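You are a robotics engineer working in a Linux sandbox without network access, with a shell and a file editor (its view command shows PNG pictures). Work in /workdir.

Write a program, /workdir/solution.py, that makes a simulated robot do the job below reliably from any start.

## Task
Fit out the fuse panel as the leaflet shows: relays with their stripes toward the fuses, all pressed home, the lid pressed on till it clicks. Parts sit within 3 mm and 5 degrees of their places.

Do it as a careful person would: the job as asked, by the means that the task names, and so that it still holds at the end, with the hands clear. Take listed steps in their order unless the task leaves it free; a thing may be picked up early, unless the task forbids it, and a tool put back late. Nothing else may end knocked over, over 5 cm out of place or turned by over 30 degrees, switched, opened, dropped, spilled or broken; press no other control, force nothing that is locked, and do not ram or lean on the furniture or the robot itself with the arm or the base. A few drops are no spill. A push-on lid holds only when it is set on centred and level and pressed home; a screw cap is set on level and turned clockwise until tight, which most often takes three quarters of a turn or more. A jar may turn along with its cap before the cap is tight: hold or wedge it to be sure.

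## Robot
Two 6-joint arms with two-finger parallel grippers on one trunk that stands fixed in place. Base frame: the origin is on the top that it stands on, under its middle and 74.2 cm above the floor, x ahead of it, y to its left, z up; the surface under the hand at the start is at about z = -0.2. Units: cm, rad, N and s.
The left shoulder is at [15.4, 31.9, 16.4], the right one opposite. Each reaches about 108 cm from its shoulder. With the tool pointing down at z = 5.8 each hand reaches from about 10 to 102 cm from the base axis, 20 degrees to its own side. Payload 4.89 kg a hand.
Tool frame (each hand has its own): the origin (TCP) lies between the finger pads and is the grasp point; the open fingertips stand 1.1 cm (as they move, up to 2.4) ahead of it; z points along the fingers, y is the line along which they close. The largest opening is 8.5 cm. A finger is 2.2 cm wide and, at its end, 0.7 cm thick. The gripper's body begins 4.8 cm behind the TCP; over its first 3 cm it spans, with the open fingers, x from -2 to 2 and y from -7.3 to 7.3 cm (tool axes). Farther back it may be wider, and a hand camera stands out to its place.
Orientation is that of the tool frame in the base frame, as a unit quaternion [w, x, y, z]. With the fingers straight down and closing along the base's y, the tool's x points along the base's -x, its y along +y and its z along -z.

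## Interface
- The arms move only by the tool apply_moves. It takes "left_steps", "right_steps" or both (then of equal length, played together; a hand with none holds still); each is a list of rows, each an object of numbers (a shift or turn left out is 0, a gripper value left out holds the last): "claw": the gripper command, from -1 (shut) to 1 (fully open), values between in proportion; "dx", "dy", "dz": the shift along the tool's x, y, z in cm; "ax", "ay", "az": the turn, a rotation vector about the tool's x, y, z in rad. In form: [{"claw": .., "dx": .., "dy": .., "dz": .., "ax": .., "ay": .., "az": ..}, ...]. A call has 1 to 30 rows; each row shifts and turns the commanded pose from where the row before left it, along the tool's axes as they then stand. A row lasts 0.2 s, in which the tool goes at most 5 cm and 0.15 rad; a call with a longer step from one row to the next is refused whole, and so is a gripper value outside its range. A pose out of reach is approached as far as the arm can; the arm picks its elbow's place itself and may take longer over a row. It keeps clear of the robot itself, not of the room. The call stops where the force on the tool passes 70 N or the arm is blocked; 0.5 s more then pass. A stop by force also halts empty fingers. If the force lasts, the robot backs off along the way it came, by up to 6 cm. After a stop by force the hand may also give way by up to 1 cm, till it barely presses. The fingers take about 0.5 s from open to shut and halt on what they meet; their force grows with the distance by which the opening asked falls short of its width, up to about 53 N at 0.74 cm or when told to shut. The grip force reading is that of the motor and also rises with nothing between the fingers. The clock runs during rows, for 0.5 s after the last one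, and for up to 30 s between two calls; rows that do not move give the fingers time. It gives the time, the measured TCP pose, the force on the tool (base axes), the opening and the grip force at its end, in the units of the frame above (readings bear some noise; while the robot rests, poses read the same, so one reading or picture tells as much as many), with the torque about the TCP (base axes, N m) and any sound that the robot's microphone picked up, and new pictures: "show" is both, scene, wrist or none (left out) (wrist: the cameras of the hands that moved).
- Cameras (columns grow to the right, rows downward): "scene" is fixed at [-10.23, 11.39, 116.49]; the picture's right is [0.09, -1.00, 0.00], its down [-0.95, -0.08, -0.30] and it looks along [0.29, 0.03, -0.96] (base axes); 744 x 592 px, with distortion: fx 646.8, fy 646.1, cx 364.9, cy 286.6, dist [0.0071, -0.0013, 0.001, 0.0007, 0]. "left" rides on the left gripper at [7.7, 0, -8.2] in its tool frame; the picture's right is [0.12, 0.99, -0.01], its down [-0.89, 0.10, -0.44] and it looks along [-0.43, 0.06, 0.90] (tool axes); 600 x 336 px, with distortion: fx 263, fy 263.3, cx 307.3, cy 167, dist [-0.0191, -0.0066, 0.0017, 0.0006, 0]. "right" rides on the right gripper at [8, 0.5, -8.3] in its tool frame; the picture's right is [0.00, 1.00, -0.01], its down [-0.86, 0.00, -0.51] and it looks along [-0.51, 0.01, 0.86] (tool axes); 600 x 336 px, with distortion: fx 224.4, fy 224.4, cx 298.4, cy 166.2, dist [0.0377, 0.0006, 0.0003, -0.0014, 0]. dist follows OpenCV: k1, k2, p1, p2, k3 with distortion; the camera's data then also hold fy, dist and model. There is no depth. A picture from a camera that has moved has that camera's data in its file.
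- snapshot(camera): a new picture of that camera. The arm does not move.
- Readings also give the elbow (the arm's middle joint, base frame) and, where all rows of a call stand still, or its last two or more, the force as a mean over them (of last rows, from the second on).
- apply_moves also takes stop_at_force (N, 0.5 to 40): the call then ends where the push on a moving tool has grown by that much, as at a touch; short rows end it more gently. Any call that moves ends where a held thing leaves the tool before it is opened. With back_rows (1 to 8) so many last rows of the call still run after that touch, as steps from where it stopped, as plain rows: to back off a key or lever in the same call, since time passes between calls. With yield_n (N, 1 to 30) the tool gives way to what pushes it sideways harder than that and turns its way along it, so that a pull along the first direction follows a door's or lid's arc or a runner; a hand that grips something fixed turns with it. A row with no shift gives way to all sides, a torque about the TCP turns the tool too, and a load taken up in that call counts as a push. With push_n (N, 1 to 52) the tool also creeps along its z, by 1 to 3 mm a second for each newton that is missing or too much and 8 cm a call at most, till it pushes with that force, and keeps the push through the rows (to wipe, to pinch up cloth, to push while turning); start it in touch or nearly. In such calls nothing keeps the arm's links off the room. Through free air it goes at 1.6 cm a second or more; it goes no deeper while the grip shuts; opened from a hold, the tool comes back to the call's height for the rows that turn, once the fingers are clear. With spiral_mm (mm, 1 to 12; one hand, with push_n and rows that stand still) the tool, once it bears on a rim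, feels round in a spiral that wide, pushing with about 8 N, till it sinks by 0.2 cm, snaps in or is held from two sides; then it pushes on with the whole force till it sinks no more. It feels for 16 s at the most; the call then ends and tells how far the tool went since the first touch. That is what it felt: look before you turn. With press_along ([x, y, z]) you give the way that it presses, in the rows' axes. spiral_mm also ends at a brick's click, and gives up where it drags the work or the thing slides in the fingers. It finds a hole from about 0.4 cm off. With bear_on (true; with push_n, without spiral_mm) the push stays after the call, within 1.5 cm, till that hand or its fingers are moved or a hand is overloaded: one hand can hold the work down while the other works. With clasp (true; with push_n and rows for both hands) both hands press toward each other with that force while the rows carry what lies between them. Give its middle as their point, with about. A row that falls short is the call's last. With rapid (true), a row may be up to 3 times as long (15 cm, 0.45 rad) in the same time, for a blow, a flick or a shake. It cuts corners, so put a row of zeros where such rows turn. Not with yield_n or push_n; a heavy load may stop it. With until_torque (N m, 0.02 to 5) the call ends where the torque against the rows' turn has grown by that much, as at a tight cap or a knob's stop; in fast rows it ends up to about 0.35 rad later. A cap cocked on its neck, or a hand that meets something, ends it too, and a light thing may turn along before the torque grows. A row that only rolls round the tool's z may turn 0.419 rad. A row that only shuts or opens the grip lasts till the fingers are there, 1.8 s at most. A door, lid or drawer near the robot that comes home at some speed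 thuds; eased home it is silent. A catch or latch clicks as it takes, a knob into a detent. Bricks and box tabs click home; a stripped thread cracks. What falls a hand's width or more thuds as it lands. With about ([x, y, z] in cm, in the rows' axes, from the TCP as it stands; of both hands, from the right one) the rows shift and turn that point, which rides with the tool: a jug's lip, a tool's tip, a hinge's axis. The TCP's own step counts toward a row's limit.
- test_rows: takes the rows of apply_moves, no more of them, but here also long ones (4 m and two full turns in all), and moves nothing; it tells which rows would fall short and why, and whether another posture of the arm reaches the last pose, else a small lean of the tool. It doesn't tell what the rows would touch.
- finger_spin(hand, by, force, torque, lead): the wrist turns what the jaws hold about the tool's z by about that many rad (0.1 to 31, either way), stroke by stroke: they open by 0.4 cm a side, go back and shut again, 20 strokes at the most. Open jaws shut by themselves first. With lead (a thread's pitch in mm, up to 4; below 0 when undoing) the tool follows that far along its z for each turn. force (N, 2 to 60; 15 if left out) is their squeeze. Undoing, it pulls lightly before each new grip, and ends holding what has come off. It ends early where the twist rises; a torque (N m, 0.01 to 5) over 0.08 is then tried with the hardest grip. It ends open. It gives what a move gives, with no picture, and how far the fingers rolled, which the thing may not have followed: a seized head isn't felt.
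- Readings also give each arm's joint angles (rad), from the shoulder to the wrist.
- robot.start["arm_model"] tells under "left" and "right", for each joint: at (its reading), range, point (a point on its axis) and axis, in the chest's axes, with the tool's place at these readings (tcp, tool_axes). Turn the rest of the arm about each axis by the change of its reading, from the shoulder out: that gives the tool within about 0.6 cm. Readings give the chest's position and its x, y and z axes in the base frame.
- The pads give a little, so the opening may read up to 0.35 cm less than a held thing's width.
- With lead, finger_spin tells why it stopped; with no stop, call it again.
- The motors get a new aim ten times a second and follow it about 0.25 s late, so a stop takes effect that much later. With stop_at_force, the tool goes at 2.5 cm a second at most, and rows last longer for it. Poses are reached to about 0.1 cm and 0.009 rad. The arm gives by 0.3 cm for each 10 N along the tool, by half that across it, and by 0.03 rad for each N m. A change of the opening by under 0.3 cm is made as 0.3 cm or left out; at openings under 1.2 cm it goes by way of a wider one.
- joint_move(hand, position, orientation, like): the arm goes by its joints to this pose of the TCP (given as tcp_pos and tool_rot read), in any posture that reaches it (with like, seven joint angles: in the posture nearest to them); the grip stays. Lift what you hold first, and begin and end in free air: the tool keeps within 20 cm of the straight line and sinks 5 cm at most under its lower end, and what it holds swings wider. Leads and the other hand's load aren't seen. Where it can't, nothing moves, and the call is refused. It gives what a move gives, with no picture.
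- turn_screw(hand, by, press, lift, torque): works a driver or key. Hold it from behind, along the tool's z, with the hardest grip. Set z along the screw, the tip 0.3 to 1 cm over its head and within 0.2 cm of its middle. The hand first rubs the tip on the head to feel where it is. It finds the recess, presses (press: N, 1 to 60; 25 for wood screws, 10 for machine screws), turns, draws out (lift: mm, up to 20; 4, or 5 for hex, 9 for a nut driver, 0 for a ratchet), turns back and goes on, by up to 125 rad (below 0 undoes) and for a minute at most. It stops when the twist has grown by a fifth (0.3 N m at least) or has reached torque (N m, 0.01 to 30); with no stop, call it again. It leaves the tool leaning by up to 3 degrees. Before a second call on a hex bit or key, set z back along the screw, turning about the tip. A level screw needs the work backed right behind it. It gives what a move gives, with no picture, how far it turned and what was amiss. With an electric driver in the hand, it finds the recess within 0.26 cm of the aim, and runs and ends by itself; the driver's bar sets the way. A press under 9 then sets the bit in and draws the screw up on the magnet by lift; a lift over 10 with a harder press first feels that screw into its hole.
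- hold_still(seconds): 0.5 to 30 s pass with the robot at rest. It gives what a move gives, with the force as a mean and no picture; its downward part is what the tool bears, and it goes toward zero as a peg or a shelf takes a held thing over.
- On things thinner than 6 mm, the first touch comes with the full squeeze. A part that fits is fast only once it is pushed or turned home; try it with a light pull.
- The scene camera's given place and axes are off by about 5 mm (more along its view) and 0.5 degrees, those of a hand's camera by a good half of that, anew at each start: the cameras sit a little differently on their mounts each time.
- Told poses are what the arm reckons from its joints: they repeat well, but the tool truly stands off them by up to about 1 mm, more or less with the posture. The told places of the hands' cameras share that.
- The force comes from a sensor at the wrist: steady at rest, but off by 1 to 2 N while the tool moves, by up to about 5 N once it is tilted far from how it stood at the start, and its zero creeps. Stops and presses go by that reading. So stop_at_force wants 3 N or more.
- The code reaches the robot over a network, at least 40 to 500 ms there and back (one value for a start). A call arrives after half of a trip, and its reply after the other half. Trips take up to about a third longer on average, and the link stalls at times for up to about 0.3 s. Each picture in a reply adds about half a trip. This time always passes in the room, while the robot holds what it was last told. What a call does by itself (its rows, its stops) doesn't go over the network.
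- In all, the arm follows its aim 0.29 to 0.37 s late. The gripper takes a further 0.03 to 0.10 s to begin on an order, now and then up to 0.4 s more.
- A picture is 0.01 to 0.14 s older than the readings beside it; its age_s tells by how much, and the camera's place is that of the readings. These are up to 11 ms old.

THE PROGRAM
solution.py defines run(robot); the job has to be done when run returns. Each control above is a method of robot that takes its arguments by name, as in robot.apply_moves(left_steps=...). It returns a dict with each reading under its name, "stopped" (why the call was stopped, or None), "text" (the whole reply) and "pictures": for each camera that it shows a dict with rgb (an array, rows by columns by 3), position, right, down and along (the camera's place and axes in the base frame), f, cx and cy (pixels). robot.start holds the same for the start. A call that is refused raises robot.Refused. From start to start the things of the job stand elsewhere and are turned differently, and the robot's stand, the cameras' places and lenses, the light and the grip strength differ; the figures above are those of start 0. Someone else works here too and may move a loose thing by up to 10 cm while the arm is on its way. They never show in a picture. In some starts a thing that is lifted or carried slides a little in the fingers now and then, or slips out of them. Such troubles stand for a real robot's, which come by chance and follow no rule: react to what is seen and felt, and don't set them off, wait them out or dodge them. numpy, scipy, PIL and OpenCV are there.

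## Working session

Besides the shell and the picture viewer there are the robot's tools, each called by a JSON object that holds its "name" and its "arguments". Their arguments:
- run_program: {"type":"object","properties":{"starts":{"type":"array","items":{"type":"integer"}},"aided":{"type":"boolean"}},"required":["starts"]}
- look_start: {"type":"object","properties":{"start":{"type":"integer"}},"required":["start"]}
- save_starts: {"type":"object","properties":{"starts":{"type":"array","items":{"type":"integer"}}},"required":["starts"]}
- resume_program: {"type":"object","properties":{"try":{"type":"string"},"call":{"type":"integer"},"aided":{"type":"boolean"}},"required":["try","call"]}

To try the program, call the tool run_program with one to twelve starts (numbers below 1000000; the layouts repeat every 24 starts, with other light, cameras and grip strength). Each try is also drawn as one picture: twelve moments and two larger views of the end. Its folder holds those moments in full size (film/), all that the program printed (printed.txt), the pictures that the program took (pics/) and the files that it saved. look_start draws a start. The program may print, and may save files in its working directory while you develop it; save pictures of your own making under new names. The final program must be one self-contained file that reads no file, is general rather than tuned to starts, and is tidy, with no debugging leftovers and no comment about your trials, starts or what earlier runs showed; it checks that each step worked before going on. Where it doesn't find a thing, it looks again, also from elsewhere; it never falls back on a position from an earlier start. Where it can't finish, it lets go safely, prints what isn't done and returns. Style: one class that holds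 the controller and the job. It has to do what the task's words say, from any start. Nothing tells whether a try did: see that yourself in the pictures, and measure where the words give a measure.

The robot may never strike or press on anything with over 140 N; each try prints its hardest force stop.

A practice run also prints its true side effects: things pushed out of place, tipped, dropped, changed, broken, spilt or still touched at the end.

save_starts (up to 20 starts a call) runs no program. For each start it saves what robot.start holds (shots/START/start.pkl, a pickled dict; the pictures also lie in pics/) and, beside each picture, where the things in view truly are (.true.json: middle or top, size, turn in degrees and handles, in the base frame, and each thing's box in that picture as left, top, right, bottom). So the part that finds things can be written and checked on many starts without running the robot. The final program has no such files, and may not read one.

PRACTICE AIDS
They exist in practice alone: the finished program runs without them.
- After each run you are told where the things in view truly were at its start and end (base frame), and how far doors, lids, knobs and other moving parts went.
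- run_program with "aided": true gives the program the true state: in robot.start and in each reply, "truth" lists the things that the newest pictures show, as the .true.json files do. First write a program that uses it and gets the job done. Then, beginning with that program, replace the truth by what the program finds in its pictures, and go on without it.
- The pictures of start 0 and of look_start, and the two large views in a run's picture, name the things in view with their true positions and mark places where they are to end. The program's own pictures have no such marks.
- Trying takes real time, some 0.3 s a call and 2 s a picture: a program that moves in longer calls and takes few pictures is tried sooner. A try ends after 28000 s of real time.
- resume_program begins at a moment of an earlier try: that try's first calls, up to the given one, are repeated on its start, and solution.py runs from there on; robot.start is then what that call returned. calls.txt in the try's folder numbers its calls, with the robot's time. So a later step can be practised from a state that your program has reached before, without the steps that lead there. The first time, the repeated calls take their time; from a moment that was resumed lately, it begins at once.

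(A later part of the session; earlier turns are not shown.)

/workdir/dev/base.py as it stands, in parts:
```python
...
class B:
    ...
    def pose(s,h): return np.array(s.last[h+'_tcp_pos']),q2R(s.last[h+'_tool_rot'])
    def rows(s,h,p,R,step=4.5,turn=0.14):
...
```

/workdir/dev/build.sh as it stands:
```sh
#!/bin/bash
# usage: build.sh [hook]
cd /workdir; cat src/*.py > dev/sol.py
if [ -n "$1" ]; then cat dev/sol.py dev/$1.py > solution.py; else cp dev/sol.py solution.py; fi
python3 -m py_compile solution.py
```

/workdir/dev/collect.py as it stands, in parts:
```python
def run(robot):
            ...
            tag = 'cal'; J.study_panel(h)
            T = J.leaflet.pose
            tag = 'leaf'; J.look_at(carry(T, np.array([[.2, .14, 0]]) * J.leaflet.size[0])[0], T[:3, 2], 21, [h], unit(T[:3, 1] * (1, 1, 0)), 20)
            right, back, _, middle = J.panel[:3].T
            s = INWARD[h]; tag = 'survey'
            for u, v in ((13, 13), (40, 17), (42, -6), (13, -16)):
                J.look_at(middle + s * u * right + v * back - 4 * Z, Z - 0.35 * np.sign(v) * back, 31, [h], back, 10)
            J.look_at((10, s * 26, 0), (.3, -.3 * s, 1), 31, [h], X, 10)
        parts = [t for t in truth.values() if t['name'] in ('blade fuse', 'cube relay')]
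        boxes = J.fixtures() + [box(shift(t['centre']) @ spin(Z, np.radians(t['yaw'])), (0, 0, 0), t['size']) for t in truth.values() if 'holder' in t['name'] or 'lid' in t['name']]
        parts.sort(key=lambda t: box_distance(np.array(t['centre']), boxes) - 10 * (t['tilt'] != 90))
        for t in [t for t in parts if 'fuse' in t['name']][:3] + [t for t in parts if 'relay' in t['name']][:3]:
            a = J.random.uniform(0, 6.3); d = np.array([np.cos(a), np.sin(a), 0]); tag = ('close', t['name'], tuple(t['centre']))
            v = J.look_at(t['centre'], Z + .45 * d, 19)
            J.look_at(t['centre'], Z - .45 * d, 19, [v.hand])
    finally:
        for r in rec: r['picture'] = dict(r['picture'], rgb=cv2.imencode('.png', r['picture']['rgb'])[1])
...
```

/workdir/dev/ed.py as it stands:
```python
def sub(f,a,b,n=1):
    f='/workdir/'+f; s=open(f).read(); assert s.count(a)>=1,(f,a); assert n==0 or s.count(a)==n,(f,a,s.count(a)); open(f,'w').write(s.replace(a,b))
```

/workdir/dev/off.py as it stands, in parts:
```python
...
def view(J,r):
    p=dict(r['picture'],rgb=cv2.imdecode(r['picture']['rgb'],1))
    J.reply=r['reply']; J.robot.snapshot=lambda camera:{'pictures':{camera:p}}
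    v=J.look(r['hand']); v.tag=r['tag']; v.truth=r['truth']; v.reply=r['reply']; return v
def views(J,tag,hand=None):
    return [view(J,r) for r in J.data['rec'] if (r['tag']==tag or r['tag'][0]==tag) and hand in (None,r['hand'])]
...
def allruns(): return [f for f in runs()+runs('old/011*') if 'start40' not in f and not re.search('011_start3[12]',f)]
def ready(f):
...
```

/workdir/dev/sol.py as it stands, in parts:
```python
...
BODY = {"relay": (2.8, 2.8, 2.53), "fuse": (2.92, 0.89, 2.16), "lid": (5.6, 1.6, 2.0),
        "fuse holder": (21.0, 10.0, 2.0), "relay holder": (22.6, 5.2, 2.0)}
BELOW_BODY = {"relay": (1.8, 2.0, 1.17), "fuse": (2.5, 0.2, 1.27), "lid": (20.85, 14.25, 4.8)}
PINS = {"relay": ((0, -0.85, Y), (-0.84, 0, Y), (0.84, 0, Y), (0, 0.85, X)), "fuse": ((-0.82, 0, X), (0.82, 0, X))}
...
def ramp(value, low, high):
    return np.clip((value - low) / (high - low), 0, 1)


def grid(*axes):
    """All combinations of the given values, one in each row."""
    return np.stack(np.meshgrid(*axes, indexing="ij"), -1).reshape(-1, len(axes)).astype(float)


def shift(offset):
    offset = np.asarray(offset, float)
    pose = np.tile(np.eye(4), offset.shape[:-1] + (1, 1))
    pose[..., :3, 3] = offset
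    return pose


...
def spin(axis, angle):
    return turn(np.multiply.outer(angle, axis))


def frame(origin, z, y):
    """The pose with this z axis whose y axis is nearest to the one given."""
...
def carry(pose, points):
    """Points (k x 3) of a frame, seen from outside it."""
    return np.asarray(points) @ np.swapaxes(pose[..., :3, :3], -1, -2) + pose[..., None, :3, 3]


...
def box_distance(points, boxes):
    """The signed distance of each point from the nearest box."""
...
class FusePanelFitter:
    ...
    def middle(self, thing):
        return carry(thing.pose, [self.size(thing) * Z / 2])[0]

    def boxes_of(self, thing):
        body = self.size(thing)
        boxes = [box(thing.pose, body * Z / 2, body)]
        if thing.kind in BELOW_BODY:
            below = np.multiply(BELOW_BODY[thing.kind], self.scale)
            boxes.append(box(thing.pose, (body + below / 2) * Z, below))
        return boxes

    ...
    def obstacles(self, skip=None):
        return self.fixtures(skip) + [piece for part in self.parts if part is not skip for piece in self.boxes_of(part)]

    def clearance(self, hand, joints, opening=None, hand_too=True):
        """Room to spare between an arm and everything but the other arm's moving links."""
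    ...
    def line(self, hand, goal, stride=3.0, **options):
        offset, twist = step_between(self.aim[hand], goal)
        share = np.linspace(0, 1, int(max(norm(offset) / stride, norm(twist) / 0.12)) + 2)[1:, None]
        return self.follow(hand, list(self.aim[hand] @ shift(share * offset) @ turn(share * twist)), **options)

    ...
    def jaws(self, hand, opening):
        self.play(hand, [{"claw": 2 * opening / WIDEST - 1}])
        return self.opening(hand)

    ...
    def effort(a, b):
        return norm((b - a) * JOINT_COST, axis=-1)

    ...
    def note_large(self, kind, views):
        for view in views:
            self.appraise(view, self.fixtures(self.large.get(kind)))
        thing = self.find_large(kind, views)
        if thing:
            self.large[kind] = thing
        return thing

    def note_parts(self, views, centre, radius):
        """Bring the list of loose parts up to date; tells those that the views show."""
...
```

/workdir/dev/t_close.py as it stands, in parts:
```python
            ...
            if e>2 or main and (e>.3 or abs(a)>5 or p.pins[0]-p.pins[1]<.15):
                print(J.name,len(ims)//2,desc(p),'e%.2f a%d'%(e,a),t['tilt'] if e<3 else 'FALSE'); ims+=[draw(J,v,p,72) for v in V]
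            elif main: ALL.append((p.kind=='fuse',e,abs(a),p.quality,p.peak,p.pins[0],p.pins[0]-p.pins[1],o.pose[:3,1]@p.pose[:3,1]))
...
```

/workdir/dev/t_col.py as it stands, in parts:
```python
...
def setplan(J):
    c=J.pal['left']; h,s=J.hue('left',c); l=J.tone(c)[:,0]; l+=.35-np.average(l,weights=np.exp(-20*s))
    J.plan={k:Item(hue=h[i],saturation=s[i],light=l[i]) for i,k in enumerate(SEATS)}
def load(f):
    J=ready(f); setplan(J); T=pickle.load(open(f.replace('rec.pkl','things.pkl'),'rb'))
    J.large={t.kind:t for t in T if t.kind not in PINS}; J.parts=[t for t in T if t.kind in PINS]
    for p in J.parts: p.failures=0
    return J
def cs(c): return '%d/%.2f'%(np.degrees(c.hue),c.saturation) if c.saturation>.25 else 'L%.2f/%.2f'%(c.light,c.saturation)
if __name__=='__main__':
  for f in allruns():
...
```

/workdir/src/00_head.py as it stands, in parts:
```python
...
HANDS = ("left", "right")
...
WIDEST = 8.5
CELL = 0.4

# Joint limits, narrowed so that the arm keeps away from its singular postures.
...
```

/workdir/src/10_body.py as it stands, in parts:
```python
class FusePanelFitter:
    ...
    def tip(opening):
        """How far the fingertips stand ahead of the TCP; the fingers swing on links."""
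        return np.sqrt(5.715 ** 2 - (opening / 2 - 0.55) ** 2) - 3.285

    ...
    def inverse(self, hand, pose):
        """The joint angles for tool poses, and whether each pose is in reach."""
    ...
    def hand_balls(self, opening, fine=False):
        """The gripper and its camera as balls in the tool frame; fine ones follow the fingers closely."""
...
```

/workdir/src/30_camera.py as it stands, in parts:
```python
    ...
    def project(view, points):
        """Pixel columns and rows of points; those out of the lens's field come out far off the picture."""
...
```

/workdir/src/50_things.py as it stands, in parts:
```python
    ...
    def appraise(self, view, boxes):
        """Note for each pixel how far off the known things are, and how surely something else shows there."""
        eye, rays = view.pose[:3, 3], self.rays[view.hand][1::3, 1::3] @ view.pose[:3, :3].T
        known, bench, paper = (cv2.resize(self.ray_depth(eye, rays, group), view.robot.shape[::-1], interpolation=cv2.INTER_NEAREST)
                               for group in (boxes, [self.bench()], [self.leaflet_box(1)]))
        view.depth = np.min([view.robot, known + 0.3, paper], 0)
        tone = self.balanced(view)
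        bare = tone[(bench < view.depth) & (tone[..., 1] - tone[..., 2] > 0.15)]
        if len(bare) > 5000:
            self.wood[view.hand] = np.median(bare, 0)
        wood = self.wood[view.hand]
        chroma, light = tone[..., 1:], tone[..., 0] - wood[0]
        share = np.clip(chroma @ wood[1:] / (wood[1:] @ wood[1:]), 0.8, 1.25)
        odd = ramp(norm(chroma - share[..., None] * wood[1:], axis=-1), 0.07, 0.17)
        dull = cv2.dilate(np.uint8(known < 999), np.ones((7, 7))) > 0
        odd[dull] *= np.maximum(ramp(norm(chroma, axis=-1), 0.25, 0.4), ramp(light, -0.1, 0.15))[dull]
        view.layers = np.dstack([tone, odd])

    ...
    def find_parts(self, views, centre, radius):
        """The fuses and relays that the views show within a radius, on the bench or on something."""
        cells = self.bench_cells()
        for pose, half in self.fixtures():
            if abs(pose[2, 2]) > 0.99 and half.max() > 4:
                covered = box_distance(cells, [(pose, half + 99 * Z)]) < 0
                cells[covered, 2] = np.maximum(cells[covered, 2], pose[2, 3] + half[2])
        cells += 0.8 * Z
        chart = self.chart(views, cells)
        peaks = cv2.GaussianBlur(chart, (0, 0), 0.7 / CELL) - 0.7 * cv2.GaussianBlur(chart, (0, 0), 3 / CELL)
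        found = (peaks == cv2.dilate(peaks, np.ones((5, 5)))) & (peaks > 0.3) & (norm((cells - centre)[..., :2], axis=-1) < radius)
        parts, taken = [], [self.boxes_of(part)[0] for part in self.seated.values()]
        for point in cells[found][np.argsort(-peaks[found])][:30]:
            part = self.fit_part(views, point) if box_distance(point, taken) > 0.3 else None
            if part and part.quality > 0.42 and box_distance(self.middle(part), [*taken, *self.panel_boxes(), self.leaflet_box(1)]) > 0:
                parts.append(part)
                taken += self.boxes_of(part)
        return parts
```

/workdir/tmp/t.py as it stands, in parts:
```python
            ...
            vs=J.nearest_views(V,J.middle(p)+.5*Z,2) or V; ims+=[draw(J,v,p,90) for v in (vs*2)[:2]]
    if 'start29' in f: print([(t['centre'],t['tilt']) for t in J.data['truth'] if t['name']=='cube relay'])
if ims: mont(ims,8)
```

View /workdir/tmp/a.png

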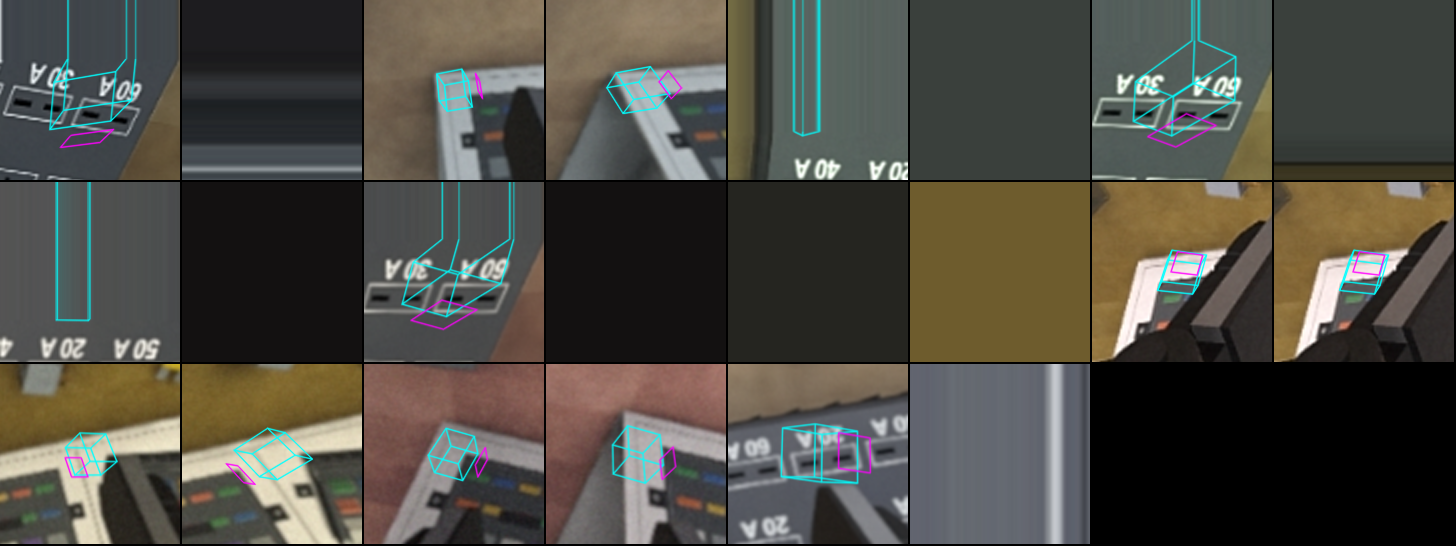

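```bash
cd /workdir; python3 - <<'E'
import sys; sys.path.insert(0,'dev')
from ed import sub
sub('src/50_things.py','''        dull = cv2.dilate''','''        plain = np.float32((bench < view.depth) * (1 - odd))
        nearby = cv2.blur(light * plain, (91, 91)) / (cv2.blur(plain, (91, 91)) + 0.02)
        odd = np.maximum(odd, ramp(light - nearby, 0.15, 0.28) * (bench < view.depth))
        dull = cv2.dilate''')
sub('src/50_things.py','''        for point in cells[found][np.argsort(-peaks[found])][:30]:
''','''        for peak, point in sorted(zip(peaks[found], cells[found]), key=lambda spot: -spot[0])[:30]:
''')
sub('src/50_things.py','''                parts.append(part)
''','''                part.quality = min(part.quality, peak + 0.12)
                parts.append(part)
''')
E
dev/build.sh
cat > dev/t_find.py <<'E'
import sys; sys.path.insert(0,'dev')
from t_col import *
def err(J,p,T):
    L=(BODY[p.kind][2]+BELOW_BODY.get(p.kind,(0,0,0))[2])*J.scale; c=carry(p.pose,[(0,0,L/2)])[0]
    T=[t for t in T if (t['name']==p.kind or t['name'].split()[-1]==p.kind)]
    if not T: return None,99,0
    t=min(T,key=lambda t:norm(c-t['centre']))
    if p.kind in PINS:
        a=np.degrees(np.arctan2(p.pose[1,2],p.pose[0,2]))-t['yaw']-90*(p.kind=='fuse'); a=(a+180)%360-180
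    else: a=(np.degrees(np.arctan2(p.pose[1,0],p.pose[0,0]))-t['yaw']+90)%180-90
    return t,norm(c-t['centre']),a
def draw(J,v,p,n=90,z=2,lines=True):
    im=cv2.resize(v.picture['rgb'],None,fx=z,fy=z,interpolation=cv2.INTER_CUBIC)
    for k,(P,h) in enumerate(J.boxes_of(p)*lines):
        c=grid(*[(-1,1)]*3); q=J.project(v,carry(P,c*h))*z+(z-1)/2
        for i in range(8):
            for j in range(i):
                if np.abs(c[i]-c[j]).sum()==2 and (k==0 or c[i,2]+c[j,2]==2): cv2.line(im,tuple(np.int32(q[i]*8)),tuple(np.int32(q[j]*8)),((0,255,255),(255,0,255))[k],1,cv2.LINE_AA,3)
    return cv2.getRectSubPix(im,(2*n,2*n),tuple(J.project(v,J.middle(p))*z))
def desc(p): return '%s %s q%.2f %s'%(p.kind,p.pose[:3,3].round(1),p.quality,cs(p.colour))
if __name__=='__main__':
  ims=[];ALL=[]
  for f in allruns()[int(sys.argv[1])::2]:
    J=ready(f); setplan(J); T=J.data['truth']; V=views(J,'survey')+views(J,'cal')[2::4]; t0=time.time(); out=[]
    for kind in ('lid','fuse holder','relay holder'):
        p=J.note_large(kind,V)
        if p is None: out.append('NO '+kind); continue
        t,e,a=err(J,p,T); out.append('%.2f e%.2f a%.1f'%(p.quality,e,a))
    P=J.note_parts(V,J.panel[:3,3],99); E=[err(J,p,T) for p in P]
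    pickle.dump(list(J.large.values())+P,open(f.replace('rec.pkl','things.pkl'),'wb'))
    print(J.name,' | '.join(out),len(P),'%.0fs'%(time.time()-t0),'minq %.2f'%min(p.quality for p in P))
    for p,(t,e,a) in zip(P,E):
        if e>.6 or abs(a)>10: print('    ',desc(p),'e%.2f a%d'%(e,a),t['tilt'] if e<3 else 'FALSE')
    for t in T:
        if t['name'] in('blade fuse','cube relay') and not any(x[0] is t and x[1]<2 for x in E): print('     MISSED',t['name'],t['centre'])
    C=views(J,'close')
    for a,b in zip(C[::2],C[1::2]):
        c=np.array(a.tag[2]); S=J.note_parts([a,b],c,8)
        if not any(norm(J.middle(p)-c)<2 for p in S): print('     close miss',a.tag)
        for p in S:
            t,e,a=err(J,p,T)
            if e>.4 or abs(a)>8: print('     close',desc(p),'e%.2f a%d d%.1f'%(e,a,norm(J.middle(p)-c)),t['tilt'] if e<3 else 'FALSE')
    pickle.dump(list(J.large.values())+J.parts,open(f.replace('rec.pkl','things.pkl'),'wb'))
E
export OMP_NUM_THREADS=1 OPENBLAS_NUM_THREADS=1; python3 dev/t_find.py 0 > tmp/f0.txt 2>&1 & python3 dev/t_find.py 1 > tmp/f1.txt 2>&1; wait; cat tmp/f0.txt tmp/f1.txt
```

```text
012_start24 0.51 e0.18 a0.8 | 0.73 e0.17 a0.5 | 0.72 e0.16 a-0.3 15 8s minq 0.57
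     relay [18.5 -6.1  1.3] q0.79 L0.52/0.07 e0.10 a71 90
     fuse [37.2 24.2  1.9] q0.57 19/0.74 e1.36 a-154 4
     close fuse [37.2 24.1  3.9] q0.59 19/0.71 e0.08 a-37 d0.6 4
     close relay [18.5 -6.1  1.3] q0.73 L0.49/0.06 e0.10 a72 d0.6 90
012_start26 0.44 e0.10 a0.9 | 0.80 e99.00 a0.0 | 0.79 e99.00 a0.0 17 9s minq 0.42
     relay [27.   8.4  4.4] q0.42 L-0.03/0.13 e17.82 a-3 FALSE
     relay [25.3  4.9  6. ] q0.45 L-0.17/0.14 e15.32 a152 FALSE
012_start28 0.48 e0.07 a-0.3 | 0.77 e0.08 a-0.8 | 0.78 e0.19 a-0.8 15 6s minq 0.66
012_start34 0.62 e0.13 a-0.7 | 0.81 e99.00 a0.0 | 0.73 e99.00 a0.0 15 8s minq 0.66
012_start37 0.41 e0.09 a-0.3 | 0.64 e0.11 a0.3 | 0.56 e0.14 a-0.4 15 6s minq 0.53
     close fuse [31.9 20.2  0. ] q0.73 140/0.62 e0.80 a-12 d0.7 111
012_start39 0.50 e0.07 a-0.3 | 0.73 e99.00 a0.0 | 0.77 e0.09 a-0.3 15 5s minq 0.64
013_start41 0.46 e0.31 a0.4 | 0.73 e0.07 a-0.1 | 0.74 e0.17 a0.4 16 9s minq 0.47
     relay [28.7  2.3  6.3] q0.47 L-0.16/0.14 e17.30 a16 FALSE
013_start43 0.62 e0.10 a-0.4 | 0.81 e0.06 a-0.5 | 0.76 e0.12 a-0.4 17 9s minq 0.43
     relay [ 31.7 -17.1   4.2] q0.84 L0.81/0.06 e0.15 a-143 0
     relay [ 6.5 51.3  0.8] q0.43 L-0.08/0.14 e54.95 a39 FALSE
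     relay [21.8 12.   5. ] q0.43 L-0.14/0.08 e17.26 a-118 FALSE
     close relay [ 31.7 -17.1   4. ] q0.84 L0.81/0.06 e0.02 a90 d0.6 0
013_start45 0.50 e0.25 a0.6 | 0.63 e0.19 a0.6 | 0.69 e0.18 a0.4 15 10s minq 0.51
013_start47 0.43 e0.04 a-0.4 | 0.71 e0.22 a-0.0 | 0.69 e0.17 a-0.7 15 7s minq 0.51
011_start30 0.38 e0.12 a0.3 | 0.72 e0.08 a0.4 | 0.76 e0.07 a0.2 16 10s minq 0.44
     relay [28.8  0.4  6.2] q0.44 L-0.18/0.12 e12.54 a27 FALSE
     close miss ('close', 'panel lid', (55.9, -26.5, 2.4))
011_start35 0.54 e0.07 a-0.3 | 0.76 e0.07 a0.5 | 0.75 e0.17 a0.3 15 7s minq 0.61
     close miss ('close', 'panel lid', (44.6, -24.2, 3.1))
012_start25 0.53 e0.08 a-0.4 | 0.75 e99.00 a0.0 | 0.72 e99.00 a0.0 15 6s minq 0.62
012_start27 0.64 e0.10 a-0.7 | 0.75 e99.00 a0.0 | 0.78 e99.00 a0.0 15 5s minq 0.69
     fuse [ 7.6 26.6 -0.2] q0.82 49/0.87 e0.67 a-2 90
012_start32 0.36 e0.42 a0.6 | 0.67 e0.06 a-0.1 | 0.69 e0.11 a-0.7 15 6s minq 0.54
     relay [ 40.7 -21.9   0.7] q0.78 -98/0.47 e0.16 a14 90
     fuse [22.2 -3.6  1.1] q0.69 24/0.69 e0.34 a-105 90
     close fuse [22.2 -3.6  0.9] q0.76 24/0.79 e0.25 a-106 d0.6 90
     close fuse [22.2 -3.6  0.8] q0.71 25/0.89 e0.08 a-106 d6.6 90
     close relay [ 40.6 -21.9   0.7] q0.76 -100/0.47 e0.08 a14 d0.6 90
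012_start36 0.44 e0.21 a-0.1 | 0.67 e99.00 a0.0 | 0.71 e99.00 a0.0 16 12s minq 0.43
     relay [27.7 -1.   5.5] q0.46 L-0.19/0.12 e13.40 a171 FALSE
012_start38 0.43 e0.06 a0.1 | 0.73 e0.11 a-0.4 | 0.76 e0.14 a-0.3 16 10s minq 0.44
     relay [ 24.5 -11.8   6.7] q0.44 L-0.18/0.13 e14.38 a-86 FALSE
013_start31 0.53 e0.05 a0.2 | 0.80 e99.00 a0.0 | 0.73 e0.06 a-0.1 16 9s minq 0.44
     relay [22.   0.6  6.3] q0.44 L-0.19/0.16 e15.65 a160 FALSE
013_start42 0.39 e1.35 a1.3 | 0.69 e99.00 a0.0 | 0.75 e99.00 a0.0 15 5s minq 0.65
013_start44 0.42 e0.34 a0.1 | 0.73 e0.11 a0.4 | 0.56 e0.33 a0.8 15 9s minq 0.48
013_start46 0.44 e0.15 a0.4 | 0.72 e99.00 a0.0 | 0.74 e0.12 a-0.3 15 6s minq 0.70
011_start29 0.45 e0.08 a-0.4 | 0.77 e0.11 a-0.3 | 0.71 e0.12 a0.6 15 7s minq 0.60
     close miss ('close', 'panel lid', (51.6, -31.2, 2.5))
011_start33 0.49 e0.12 a0.1 | 0.80 e0.11 a-0.1 | 0.80 e0.08 a0.3 15 6s minq 0.66
     close miss ('close', 'panel lid', (45.5, -28.0, 3.1))
```

```bash
cd /workdir; cat > src/60_grasp.py <<'E'

    # ------------------------------------------------------------------ picking up and setting down

    def best_reach(self, hand, goals, costs, opening, boxes, best):
        """Improve on the best choice so far with the cheapest of these tool poses that the hand can go straight in to."""
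        joints, reached = self.inverse(hand, goals[:, None] @ shift(np.outer((-STANDOFF, 0), Z)))
        reached = reached.all(1) & (np.abs(joints[:, 0] - joints[:, 1]).max(1) < 0.7)
        costs = np.where(reached, costs + 0.15 * self.effort(self.joints(hand), joints[:, 0]), np.inf)
        balls = self.hand_balls(opening, fine=True)
        wanted = np.clip(0.75 - 0.1 * balls[:, 2], 0.5, 1.5)
        for batch in np.array_split(np.argsort(costs), len(costs) // 60 + 1):
            batch = batch[costs[batch] < best.cost]
            if not len(batch):
                break
            arm_room = self.clearance(hand, joints[batch], opening, hand_too=False).min(1)
            batch, arm_room = batch[arm_room > -0.5], arm_room[arm_room > -0.5]
            if len(batch):
                near = [piece for piece in boxes if box_distance(goals[batch, :3, 3], [piece]).min() < 4 + 2 * piece[1].max()]
                points = carry(goals[batch, None] @ shift(np.outer((-3, 0), Z)), balls[:, :3])
                room = np.minimum(box_distance(points, near), points[..., 2] - self.table + 9 * (balls[:, 2] > -2))
                room = ((room - balls[:, 3]) / wanted).min((1, 2))
                totals = np.where(room > 0, costs[batch] + 3 * ramp(room, 1, 0) ** 2 + ramp(arm_room, 2, -0.5), np.inf)
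                if totals.min() < best.cost:
                    best = Item(cost=totals.min(), hand=hand, goal=goals[batch[totals.argmin()]], opening=opening)
        return best

    def span(self, thing, axis):
        """A thing's width along one of its axes, and the point that ends midway between the jaws."""
        size = self.size(thing) + abs(axis[2]) * BELOW_BODY[thing.kind][2] * self.scale * Z
        return np.abs(axis) @ size, size * Z / 2

    @staticmethod
    def by_head(grip):
        """Whether a part can be plugged in as it is held: from above, with the fingers between the rows."""
        return (grip[..., 2, 2] > 0.95) & (np.abs(grip[..., 1, 1]) > 0.9)

    def pad_contact(self, thing, holds, width):
        """For tool poses in a thing's frame: the area that both pads bear on, and how much they leave free below its head."""
        pads = carry(holds, grid((-width / 2, width / 2), np.linspace(-1, 1, 11), self.tip(width) - np.arange(0.1, 3.2, 0.2)))
        size = self.size(thing)
        depth = size / 2 - np.abs(pads - size * Z / 2) + 9 * (np.abs(holds[..., None, :3, 1]) > 0.8)
        touching = ramp(depth.min(-1), -0.1, 0.1).reshape(holds.shape[:-2] + (2, -1))
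        return 0.04 * touching.sum(-1).min(-1), np.where(depth[..., :2].min(-1) > -0.3, pads[..., 2], 9).min(-1) - 0.1

    def grasps(self, thing, axis):
        """Tool poses that close on a thing along one of its axes, and how poor each is."""
        (width, centre), size = self.span(thing, axis), self.size(thing)
        bottom = self.middle(thing)[2] - np.abs(thing.pose[2, :3]) @ size / 2
        floor = (bottom if bottom > self.table + 0.4 else self.table) + 0.15
        turns = grid(np.arange(32) * np.pi / 16, (0, -0.1, 0.1, -0.25, 0.25), (0, -0.25, 0.25))
        holds = frame(centre, np.roll(axis, 1), axis) @ spin(Y, turns[:, 0]) @ spin(Z, turns[:, 2]) @ spin(X, turns[:, 1])
        downward = -(thing.pose @ holds)[:, 2, 2]
        costs = 2.5 * (1 - downward) + np.abs(turns) @ (0, 5, 10)
        places = grid(np.arange(-1.5, 1.6, 0.25), [0], np.arange(-0.3, 1, 0.3) - self.tip(width))
        holds, costs = (holds[downward > 0.45, None] @ shift(places)).reshape(-1, 4, 4), np.repeat(costs[downward > 0.45], len(places))
        goals = thing.pose @ holds
        tips = carry(goals, grid((-1.1, 1.1), (-width / 2 - 1, width / 2 + 1), [self.tip(width)]))
        raised = np.maximum(floor - tips[..., 2].min(1), 0) / -goals[:, 2, 2]
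        distinct = (raised < 0.3) | (np.resize(places[:, 2], len(holds)) == places[0, 2])
        holds, costs = (holds @ shift(-np.outer(raised, Z)))[distinct], costs[distinct]
        area, free = self.pad_contact(thing, holds, width)
        ready = self.by_head(holds) | (thing.kind == "lid")
        passable = (axis[2] == 0) & (holds[:, 2, 2] < 0.22) & (free > 0.48 * size[2])
        aside, ahead = carry(inv(holds), [centre])[:, 0, ::2].T
        costs += np.where(ready, np.abs(aside) + np.abs(self.tip(width) - ahead - 0.6) + 20 * (1 - holds[:, 2, 2]) * (thing.kind != "lid"),
                          np.where(passable, 3 * np.maximum(holds[:, 2, 2], 0), 6 + 2 * axis[2]))
        usable = area > 0.4
        goals = thing.pose @ holds[usable, None] @ spin(Z, (0, np.pi))
        return goals.reshape(-1, 4, 4), np.repeat(costs[usable] + 1 / area[usable], 2)

    def plan_grasp(self, thing):
        best, boxes = Item(cost=np.inf, hand=None), self.obstacles(thing)
        for axis in [Y] if thing.kind == "lid" else [X, Y, Z]:
            goals, costs = self.grasps(thing, axis)
            costs += 0.5 * thing.failures * self.random.uniform(size=len(costs))
            for (play, extra), hand in product(((1.8, 0), (1.1, 0.5), (0.6, 1.5)), HANDS):
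                best = self.best_reach(hand, goals, costs + extra, self.span(thing, axis)[0] + play, boxes, best)
        return best
E
python3 - <<'E'
import sys; sys.path.insert(0,'dev')
from ed import sub
sub('src/00_head.py','CELL = 0.4\n','STANDOFF = 7.0\nCELL = 0.4\n')
E
dev/build.sh
cat > dev/t_grasp.py <<'E'
import sys; sys.path.insert(0,'dev')
from t_find import *
def gdesc(J,p,b):
    H=inv(p.pose)@b.goal; ax=np.rint(np.abs(H[:3,1])); w=J.span(p,ax)[0]; a,fr=J.pad_contact(p,H,w)
    return '%s c%.1f ax%s play%.1f tilt%d zz%.2f area%.2f free%.2f y%s'%(b.hand,b.cost,'XYZ'[ax.argmax()],b.opening-w,np.degrees(np.arccos(min(1,-b.goal[2,2]))),H[2,2],a,fr,H[:3,1])
if __name__=='__main__':
  for f in allruns()[int(sys.argv[1])::2]:
    J=load(f); J.headroom=7.5; t0=time.time(); C=[]
    for p in J.parts+[J.large['lid']]:
        if p.quality<.475 and p.kind!='lid': continue
        p.failures=0
        b=J.plan_grasp(p); C.append(b.cost)
        if b.hand is None: print('   NONE',desc(p))
        elif b.cost>3.2: print('   ',desc(p),gdesc(J,p,b))
    print(J.name,'%.0fs'%(time.time()-t0),'med %.1f'%np.median(C),flush=True)
E
export OMP_NUM_THREADS=1 OPENBLAS_NUM_THREADS=1; python3 dev/t_grasp.py 0 > tmp/f0.txt 2>&1 & python3 dev/t_grasp.py 1 > tmp/f1.txt 2>&1; wait; cat tmp/f0.txt tmp/f1.txt
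```

```text
Traceback (most recent call last):
  File "/workdir/dev/t_grasp.py", line 12, in <module>
    b=J.plan_grasp(p); C.append(b.cost)
  File "/workdir/dev/sol.py", line 1170, in plan_grasp
    goals, costs = self.grasps(thing, axis)
                   ~~~~~~~~~~~^^^^^^^^^^^^^
  File "/workdir/dev/sol.py", line 1157, in grasps
    area, free = self.pad_contact(thing, holds, width)
                 ~~~~~~~~~~~~~~~~^^^^^^^^^^^^^^^^^^^^^
  File "/workdir/dev/sol.py", line 1138, in pad_contact
    touching = ramp(depth.min(-1), -0.1, 0.1).reshape(holds.shape[:-2] + (2, -1))
ValueError: cannot reshape array of size 0 into shape (0,2,newaxis)
Traceback (most recent call last):
  File "/workdir/dev/t_grasp.py", line 12, in <module>
    b=J.plan_grasp(p); C.append(b.cost)
  File "/workdir/dev/sol.py", line 1170, in plan_grasp
    goals, costs = self.grasps(thing, axis)
                   ~~~~~~~~~~~^^^^^^^^^^^^^
  File "/workdir/dev/sol.py", line 1157, in grasps
    area, free = self.pad_contact(thing, holds, width)
                 ~~~~~~~~~~~~~~~~^^^^^^^^^^^^^^^^^^^^^
  File "/workdir/dev/sol.py", line 1138, in pad_contact
    touching = ramp(depth.min(-1), -0.1, 0.1).reshape(holds.shape[:-2] + (2, -1))
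ValueError: cannot reshape array of size 0 into shape (0,2,newaxis)
```

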